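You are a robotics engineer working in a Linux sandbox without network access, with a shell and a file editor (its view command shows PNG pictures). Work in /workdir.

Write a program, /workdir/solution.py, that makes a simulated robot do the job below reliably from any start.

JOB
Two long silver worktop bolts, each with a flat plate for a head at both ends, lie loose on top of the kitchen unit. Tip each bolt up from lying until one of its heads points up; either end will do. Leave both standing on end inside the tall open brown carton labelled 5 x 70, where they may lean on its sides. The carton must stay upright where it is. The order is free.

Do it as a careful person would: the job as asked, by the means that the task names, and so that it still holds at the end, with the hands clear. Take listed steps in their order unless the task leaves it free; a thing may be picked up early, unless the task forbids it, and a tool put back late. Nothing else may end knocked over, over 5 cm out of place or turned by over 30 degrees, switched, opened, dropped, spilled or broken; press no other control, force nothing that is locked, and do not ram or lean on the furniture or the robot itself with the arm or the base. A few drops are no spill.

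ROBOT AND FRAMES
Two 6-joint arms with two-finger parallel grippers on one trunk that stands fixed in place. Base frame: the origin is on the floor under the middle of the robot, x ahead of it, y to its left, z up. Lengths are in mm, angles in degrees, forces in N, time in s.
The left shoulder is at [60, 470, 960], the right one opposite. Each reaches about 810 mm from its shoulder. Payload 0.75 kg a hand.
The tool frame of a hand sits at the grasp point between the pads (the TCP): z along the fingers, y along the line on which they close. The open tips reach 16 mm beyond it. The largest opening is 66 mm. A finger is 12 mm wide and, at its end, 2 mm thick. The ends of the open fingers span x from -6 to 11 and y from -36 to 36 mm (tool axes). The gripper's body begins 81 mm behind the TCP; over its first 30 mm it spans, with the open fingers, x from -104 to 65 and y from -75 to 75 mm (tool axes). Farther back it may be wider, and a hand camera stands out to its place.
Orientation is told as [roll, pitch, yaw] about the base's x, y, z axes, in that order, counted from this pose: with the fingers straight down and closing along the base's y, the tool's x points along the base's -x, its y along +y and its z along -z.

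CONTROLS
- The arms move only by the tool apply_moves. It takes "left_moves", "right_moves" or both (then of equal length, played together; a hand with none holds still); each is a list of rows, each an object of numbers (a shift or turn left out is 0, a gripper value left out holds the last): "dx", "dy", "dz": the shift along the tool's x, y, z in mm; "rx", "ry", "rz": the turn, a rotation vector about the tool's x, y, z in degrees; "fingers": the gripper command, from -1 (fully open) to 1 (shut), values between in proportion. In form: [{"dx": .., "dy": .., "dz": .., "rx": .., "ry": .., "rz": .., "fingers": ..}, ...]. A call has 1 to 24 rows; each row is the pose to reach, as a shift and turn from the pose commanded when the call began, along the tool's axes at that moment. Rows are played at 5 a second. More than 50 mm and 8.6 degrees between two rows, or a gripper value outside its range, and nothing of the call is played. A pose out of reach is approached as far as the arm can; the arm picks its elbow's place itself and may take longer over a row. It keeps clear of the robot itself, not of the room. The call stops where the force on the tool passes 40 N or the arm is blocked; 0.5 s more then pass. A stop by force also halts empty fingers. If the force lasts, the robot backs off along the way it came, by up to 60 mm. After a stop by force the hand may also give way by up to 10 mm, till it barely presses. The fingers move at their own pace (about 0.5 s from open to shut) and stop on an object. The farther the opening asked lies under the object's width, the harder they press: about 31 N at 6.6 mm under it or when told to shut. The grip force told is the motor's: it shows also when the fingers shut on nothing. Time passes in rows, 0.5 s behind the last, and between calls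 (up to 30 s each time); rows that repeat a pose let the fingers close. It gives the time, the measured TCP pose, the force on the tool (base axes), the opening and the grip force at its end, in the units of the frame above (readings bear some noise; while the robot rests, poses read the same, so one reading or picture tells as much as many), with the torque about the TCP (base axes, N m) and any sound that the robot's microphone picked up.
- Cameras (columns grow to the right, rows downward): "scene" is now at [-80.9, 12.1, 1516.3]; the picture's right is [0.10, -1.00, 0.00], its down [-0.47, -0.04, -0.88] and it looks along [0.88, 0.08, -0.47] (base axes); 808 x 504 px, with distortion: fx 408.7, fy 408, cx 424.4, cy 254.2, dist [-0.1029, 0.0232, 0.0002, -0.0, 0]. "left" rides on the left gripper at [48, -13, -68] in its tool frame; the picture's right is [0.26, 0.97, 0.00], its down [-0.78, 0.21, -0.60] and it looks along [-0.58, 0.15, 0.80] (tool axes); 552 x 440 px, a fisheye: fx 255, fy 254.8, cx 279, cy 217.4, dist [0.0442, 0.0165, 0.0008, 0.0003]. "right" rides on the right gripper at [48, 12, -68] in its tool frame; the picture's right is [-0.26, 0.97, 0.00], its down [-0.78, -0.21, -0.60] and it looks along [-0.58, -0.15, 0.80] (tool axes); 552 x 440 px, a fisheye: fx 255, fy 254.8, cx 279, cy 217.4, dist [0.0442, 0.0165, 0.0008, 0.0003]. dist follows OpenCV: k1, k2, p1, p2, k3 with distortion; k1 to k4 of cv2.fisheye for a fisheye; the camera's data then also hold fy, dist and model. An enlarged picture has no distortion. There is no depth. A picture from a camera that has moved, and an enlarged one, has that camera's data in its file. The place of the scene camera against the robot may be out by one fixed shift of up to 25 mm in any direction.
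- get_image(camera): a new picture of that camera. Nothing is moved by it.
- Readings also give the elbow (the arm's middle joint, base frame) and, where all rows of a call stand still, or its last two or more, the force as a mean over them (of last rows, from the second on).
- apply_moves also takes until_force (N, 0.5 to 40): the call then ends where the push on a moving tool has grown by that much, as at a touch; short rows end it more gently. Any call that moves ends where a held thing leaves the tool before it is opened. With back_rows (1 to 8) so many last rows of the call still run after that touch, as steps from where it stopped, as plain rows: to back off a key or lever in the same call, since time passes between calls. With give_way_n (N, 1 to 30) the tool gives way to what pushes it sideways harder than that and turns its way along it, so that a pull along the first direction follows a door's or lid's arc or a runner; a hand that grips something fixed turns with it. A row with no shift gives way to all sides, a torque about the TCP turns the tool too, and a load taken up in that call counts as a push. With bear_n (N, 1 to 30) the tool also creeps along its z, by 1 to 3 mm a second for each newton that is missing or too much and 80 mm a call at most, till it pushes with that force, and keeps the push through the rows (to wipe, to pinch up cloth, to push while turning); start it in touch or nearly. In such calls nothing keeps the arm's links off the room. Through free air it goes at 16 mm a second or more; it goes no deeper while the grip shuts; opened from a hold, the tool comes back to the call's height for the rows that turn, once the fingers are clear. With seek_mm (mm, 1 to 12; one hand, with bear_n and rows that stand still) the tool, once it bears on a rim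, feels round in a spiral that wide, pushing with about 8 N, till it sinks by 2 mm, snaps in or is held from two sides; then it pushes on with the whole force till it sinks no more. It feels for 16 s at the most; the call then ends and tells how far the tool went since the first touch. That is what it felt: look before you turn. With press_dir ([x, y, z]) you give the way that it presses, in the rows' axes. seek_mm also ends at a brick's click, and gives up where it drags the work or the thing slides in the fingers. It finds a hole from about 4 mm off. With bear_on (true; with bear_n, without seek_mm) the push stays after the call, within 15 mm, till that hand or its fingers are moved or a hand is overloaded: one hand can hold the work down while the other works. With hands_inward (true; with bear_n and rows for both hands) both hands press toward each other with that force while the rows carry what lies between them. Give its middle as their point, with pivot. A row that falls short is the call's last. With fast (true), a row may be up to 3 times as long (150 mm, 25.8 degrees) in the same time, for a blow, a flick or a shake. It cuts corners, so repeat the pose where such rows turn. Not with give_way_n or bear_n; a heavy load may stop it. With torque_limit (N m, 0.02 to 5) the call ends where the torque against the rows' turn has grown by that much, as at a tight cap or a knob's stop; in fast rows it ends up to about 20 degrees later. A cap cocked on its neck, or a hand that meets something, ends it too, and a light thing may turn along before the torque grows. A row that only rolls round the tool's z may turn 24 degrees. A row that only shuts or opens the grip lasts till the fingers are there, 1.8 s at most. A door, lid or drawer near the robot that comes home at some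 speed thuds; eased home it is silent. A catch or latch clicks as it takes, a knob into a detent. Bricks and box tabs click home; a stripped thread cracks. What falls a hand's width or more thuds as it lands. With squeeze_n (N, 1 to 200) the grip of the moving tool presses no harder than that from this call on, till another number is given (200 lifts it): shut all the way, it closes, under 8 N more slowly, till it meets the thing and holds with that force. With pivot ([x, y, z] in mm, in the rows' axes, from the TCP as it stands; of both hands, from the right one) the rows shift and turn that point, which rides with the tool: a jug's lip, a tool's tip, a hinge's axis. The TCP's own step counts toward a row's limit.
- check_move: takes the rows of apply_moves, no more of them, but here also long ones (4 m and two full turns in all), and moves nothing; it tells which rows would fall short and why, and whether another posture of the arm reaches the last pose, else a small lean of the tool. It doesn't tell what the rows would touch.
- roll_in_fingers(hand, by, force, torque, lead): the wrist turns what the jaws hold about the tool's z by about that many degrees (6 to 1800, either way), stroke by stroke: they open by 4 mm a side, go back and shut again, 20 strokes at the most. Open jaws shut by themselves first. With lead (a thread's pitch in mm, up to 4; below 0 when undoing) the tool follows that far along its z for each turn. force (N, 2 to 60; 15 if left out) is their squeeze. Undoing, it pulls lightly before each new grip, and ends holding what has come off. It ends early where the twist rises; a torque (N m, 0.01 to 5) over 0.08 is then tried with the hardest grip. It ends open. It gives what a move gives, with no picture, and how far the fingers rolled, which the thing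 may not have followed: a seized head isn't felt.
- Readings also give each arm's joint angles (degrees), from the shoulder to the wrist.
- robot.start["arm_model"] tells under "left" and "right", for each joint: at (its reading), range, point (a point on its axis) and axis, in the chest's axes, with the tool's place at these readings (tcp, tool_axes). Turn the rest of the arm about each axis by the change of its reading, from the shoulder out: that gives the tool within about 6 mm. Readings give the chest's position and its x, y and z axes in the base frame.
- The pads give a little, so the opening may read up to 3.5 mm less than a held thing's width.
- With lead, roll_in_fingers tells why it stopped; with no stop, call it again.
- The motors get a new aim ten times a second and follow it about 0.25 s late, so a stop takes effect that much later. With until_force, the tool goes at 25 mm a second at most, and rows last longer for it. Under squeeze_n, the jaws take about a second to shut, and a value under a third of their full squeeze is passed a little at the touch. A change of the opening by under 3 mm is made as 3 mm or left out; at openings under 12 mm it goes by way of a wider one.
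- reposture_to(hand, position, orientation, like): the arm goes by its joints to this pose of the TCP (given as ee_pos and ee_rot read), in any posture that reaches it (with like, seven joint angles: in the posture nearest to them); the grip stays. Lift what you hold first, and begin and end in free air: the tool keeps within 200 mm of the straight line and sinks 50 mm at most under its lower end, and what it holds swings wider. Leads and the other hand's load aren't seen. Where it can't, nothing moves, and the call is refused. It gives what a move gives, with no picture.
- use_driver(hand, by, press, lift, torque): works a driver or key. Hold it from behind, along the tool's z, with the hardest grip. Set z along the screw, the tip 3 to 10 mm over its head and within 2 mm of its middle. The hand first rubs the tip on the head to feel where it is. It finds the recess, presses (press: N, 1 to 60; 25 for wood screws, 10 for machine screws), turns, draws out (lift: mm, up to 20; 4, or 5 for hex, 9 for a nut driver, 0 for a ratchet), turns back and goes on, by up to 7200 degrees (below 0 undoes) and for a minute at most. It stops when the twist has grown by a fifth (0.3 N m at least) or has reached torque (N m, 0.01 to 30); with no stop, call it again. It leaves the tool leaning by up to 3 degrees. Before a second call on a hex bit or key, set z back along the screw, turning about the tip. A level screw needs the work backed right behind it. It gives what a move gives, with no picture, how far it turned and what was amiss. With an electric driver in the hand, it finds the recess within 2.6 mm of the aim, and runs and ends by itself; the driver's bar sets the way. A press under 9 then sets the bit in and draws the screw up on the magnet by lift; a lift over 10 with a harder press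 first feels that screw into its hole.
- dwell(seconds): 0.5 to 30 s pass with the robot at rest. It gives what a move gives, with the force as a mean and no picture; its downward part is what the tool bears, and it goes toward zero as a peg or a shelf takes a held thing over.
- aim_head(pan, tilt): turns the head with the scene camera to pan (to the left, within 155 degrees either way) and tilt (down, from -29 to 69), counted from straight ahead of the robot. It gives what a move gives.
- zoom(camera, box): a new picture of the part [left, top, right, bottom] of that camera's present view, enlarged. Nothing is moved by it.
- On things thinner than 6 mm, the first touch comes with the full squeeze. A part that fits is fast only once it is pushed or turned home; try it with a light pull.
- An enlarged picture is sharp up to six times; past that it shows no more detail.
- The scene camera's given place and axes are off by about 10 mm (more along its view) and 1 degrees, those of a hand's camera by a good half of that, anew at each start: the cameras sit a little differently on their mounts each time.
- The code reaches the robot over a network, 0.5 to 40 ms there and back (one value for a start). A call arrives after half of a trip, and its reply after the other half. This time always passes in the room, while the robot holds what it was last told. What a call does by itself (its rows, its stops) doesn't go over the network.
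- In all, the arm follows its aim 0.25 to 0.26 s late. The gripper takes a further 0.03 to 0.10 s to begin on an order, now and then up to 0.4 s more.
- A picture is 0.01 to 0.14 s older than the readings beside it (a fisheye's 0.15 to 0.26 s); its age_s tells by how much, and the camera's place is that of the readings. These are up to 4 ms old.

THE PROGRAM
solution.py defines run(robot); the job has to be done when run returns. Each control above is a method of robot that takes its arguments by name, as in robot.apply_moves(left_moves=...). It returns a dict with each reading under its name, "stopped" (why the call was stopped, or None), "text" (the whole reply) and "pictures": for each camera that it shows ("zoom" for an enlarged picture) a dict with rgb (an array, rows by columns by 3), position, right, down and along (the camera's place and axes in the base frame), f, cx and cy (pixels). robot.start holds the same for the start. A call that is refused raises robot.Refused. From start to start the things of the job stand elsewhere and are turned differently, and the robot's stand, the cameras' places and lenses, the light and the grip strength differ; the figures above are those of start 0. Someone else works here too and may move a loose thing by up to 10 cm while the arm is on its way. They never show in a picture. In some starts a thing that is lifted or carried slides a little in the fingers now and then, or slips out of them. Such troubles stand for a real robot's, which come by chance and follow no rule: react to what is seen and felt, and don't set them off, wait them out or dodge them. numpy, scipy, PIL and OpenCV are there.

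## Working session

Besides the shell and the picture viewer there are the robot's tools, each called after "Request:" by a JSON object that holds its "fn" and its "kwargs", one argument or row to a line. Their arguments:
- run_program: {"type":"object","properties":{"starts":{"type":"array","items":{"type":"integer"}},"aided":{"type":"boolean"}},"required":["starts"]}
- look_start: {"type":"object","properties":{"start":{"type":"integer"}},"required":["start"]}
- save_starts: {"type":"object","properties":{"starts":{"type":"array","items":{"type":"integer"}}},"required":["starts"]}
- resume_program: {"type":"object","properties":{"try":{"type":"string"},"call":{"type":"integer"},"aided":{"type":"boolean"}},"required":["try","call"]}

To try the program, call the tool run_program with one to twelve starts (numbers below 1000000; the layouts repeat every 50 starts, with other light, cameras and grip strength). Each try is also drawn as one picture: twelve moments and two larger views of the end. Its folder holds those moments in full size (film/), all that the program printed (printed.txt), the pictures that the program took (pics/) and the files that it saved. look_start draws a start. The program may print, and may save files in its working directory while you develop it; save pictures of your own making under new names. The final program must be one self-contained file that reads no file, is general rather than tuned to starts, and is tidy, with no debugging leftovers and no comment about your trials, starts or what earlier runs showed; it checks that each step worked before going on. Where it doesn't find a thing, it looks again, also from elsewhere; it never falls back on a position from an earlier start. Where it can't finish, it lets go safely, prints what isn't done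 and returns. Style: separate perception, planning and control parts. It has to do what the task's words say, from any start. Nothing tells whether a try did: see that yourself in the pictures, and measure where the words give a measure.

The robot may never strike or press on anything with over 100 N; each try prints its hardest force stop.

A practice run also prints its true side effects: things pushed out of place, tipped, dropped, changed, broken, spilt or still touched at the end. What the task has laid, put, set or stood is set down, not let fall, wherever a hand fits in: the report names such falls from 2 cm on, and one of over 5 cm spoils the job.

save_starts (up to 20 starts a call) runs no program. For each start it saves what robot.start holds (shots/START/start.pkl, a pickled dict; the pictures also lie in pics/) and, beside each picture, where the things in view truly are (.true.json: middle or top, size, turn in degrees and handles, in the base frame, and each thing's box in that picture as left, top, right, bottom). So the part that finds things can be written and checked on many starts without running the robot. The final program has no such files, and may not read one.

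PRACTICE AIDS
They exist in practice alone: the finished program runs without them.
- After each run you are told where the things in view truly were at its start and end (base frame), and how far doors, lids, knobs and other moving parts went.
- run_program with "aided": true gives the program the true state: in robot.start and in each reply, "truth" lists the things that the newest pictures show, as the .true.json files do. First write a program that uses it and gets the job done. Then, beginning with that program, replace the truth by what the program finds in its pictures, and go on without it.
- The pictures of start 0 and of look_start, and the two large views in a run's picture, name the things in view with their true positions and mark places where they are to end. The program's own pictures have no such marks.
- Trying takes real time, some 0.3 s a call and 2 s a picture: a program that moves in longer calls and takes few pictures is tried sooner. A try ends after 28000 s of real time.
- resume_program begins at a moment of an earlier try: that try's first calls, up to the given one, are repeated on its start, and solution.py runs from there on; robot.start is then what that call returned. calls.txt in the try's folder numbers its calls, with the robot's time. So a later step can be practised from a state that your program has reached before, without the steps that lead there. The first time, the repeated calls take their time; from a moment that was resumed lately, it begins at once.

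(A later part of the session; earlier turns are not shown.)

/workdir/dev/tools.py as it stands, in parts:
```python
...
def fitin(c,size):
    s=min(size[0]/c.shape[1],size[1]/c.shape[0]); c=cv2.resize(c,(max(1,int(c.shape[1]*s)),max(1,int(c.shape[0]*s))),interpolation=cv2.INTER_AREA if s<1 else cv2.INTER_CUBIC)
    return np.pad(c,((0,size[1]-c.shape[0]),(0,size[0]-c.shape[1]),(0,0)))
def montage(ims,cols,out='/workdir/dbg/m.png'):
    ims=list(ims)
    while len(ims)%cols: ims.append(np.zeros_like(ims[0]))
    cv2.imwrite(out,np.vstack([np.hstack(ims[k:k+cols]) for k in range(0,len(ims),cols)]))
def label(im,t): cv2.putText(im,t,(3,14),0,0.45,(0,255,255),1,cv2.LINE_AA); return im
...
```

View /workdir/runs/031_start30/film.png

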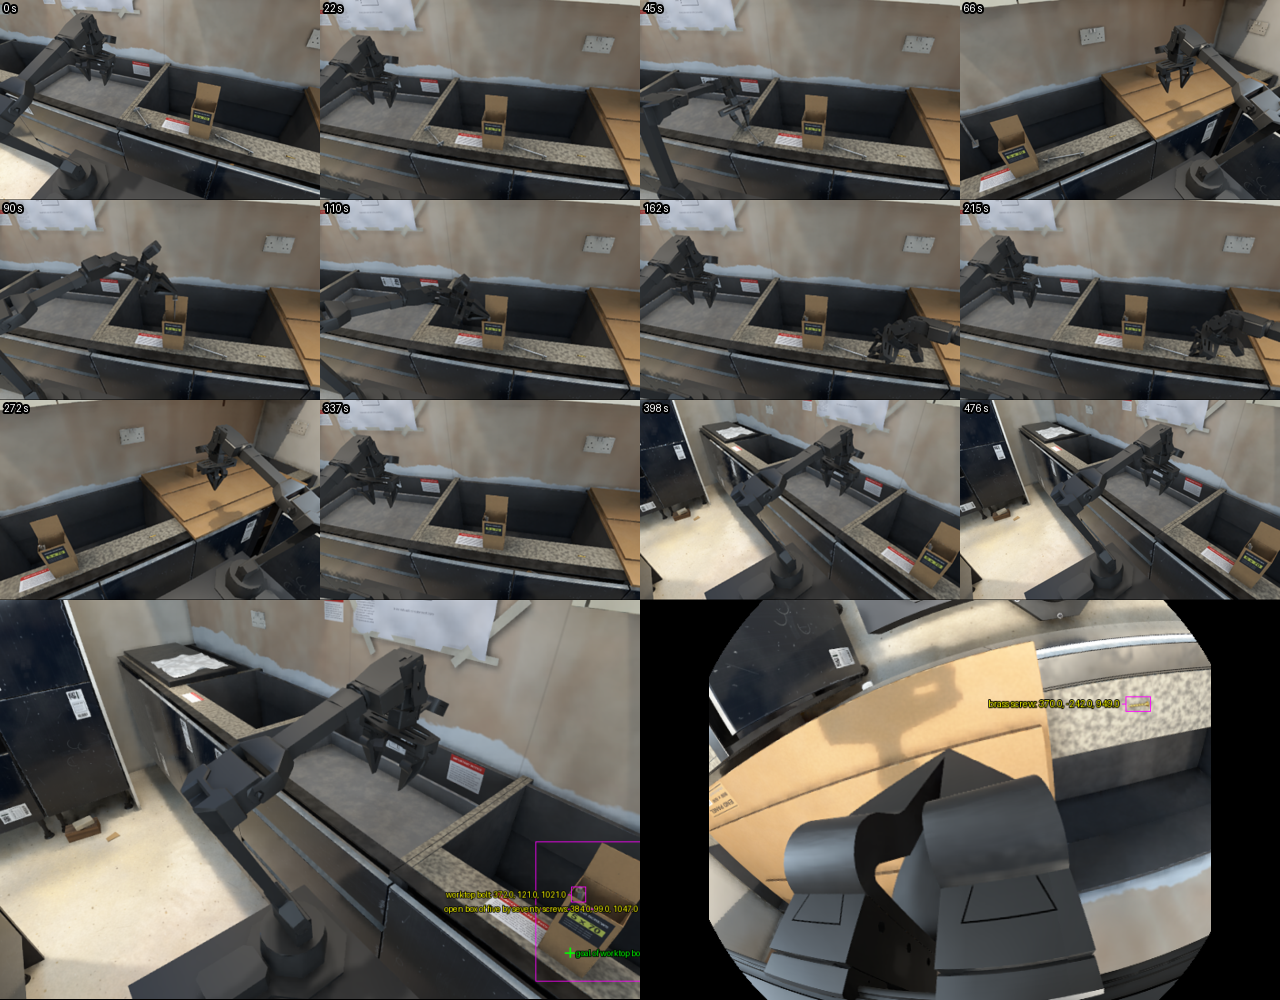

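```bash
cd /workdir/dev; cat > t65.py <<'E'
from tools import *
import os
P='/workdir/runs/031_start30/pics/'
montage([label(fitin(cv2.imread(P+f),(520,400)),f) for f in ('109_zoom.png','120_right.png','131_zoom.png','141_zoom.png','158_right.png','166_zoom.png')],3,'/workdir/dbg/a.png')
ims=[]
for s in range(31,40):
    d=f'/workdir/runs/031_start{s}/pics/'; fs=sorted(f for f in os.listdir(d) if f.endswith('png'))
    k=max(i for i,f in enumerate(fs) if 'left' in f or 'right' in f)
    im=cv2.imread(d+fs[k+1]); g=np.log(0.45)/np.log(np.clip(np.percentile(im,70),20,115)/255); im=(255*(im/255.)**g).astype(np.uint8)
    ims.append(label(fitin(im,(440,360)),f'{s} {fs[k+1]}'))
montage(ims,3,'/workdir/dbg/b.png')
E
python t65.py; sed -n 104,108p ../runs/031_start30/calls.txt; sed -n 134,140p ../runs/031_start30/calls.txt
```

```text
104 167.6 s apply_moves
105 169.8 s apply_moves
106 174.0 s apply_moves
107 175.0 s dwell
108 175.0 s zoom
134 218.3 s zoom
135 220.2 s apply_moves
136 223.4 s apply_moves
137 223.4 s get_image
138 223.5 s zoom
139 231.4 s apply_moves
140 235.1 s apply_moves
```

View /workdir/dbg/a.png

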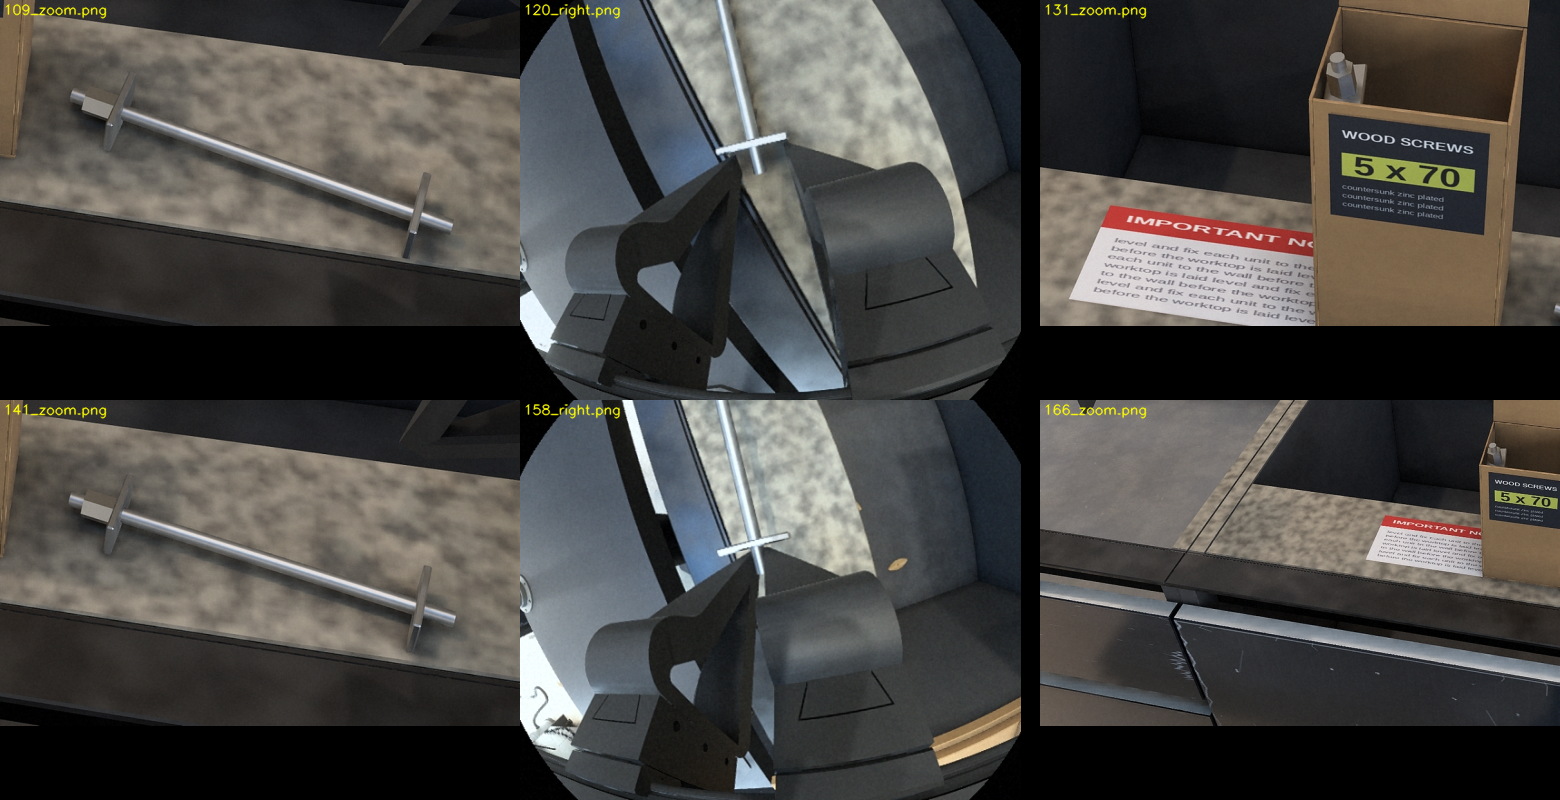

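View /workdir/dbg/b.png

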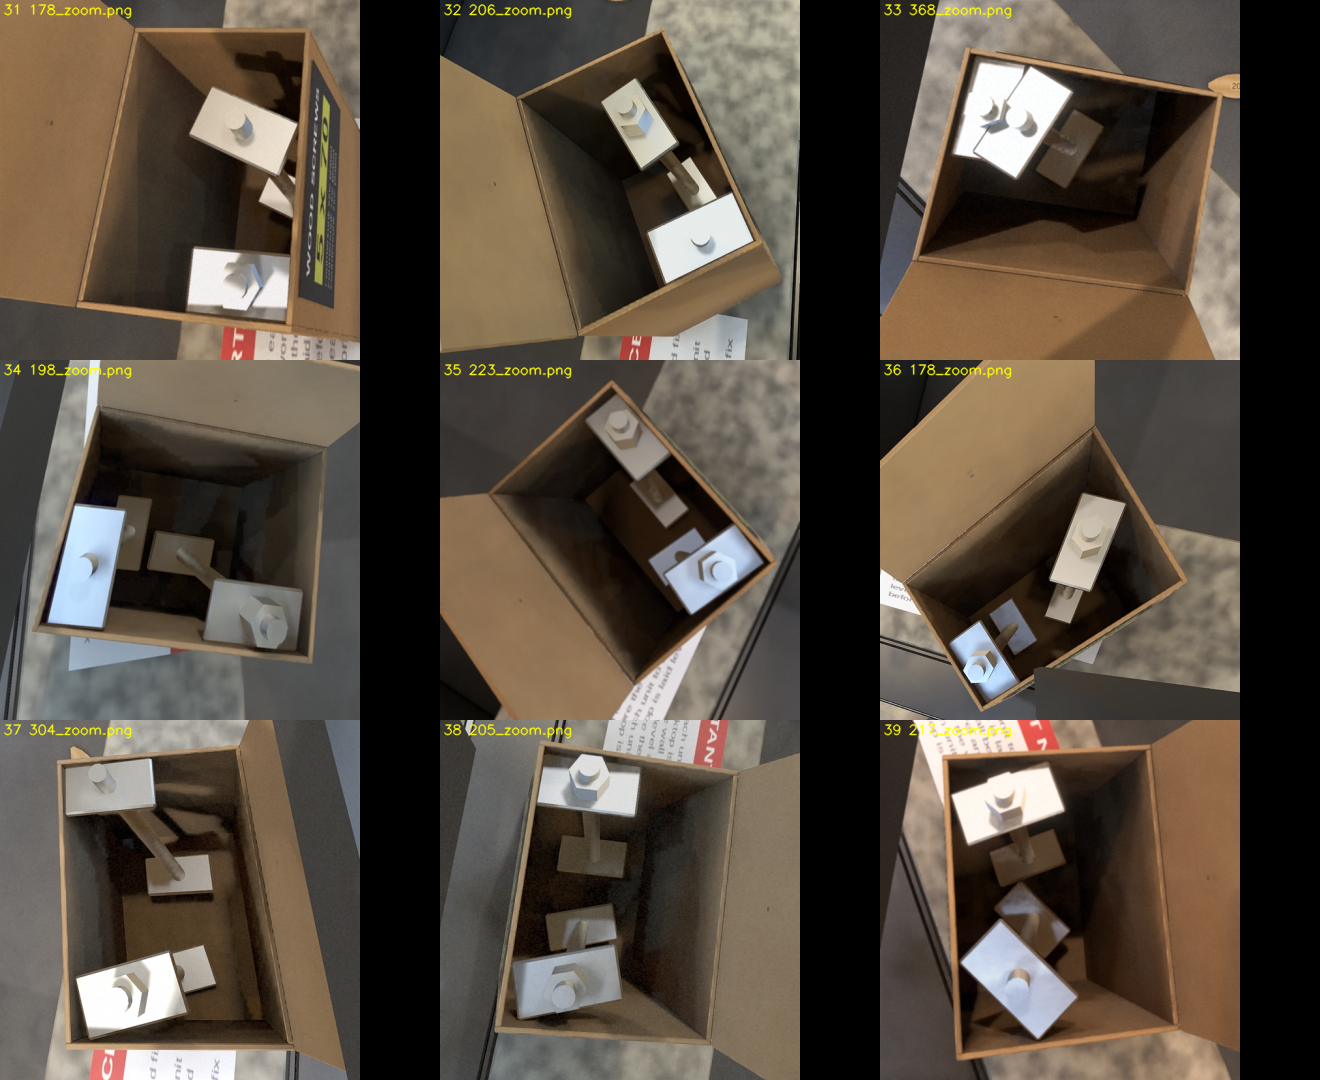

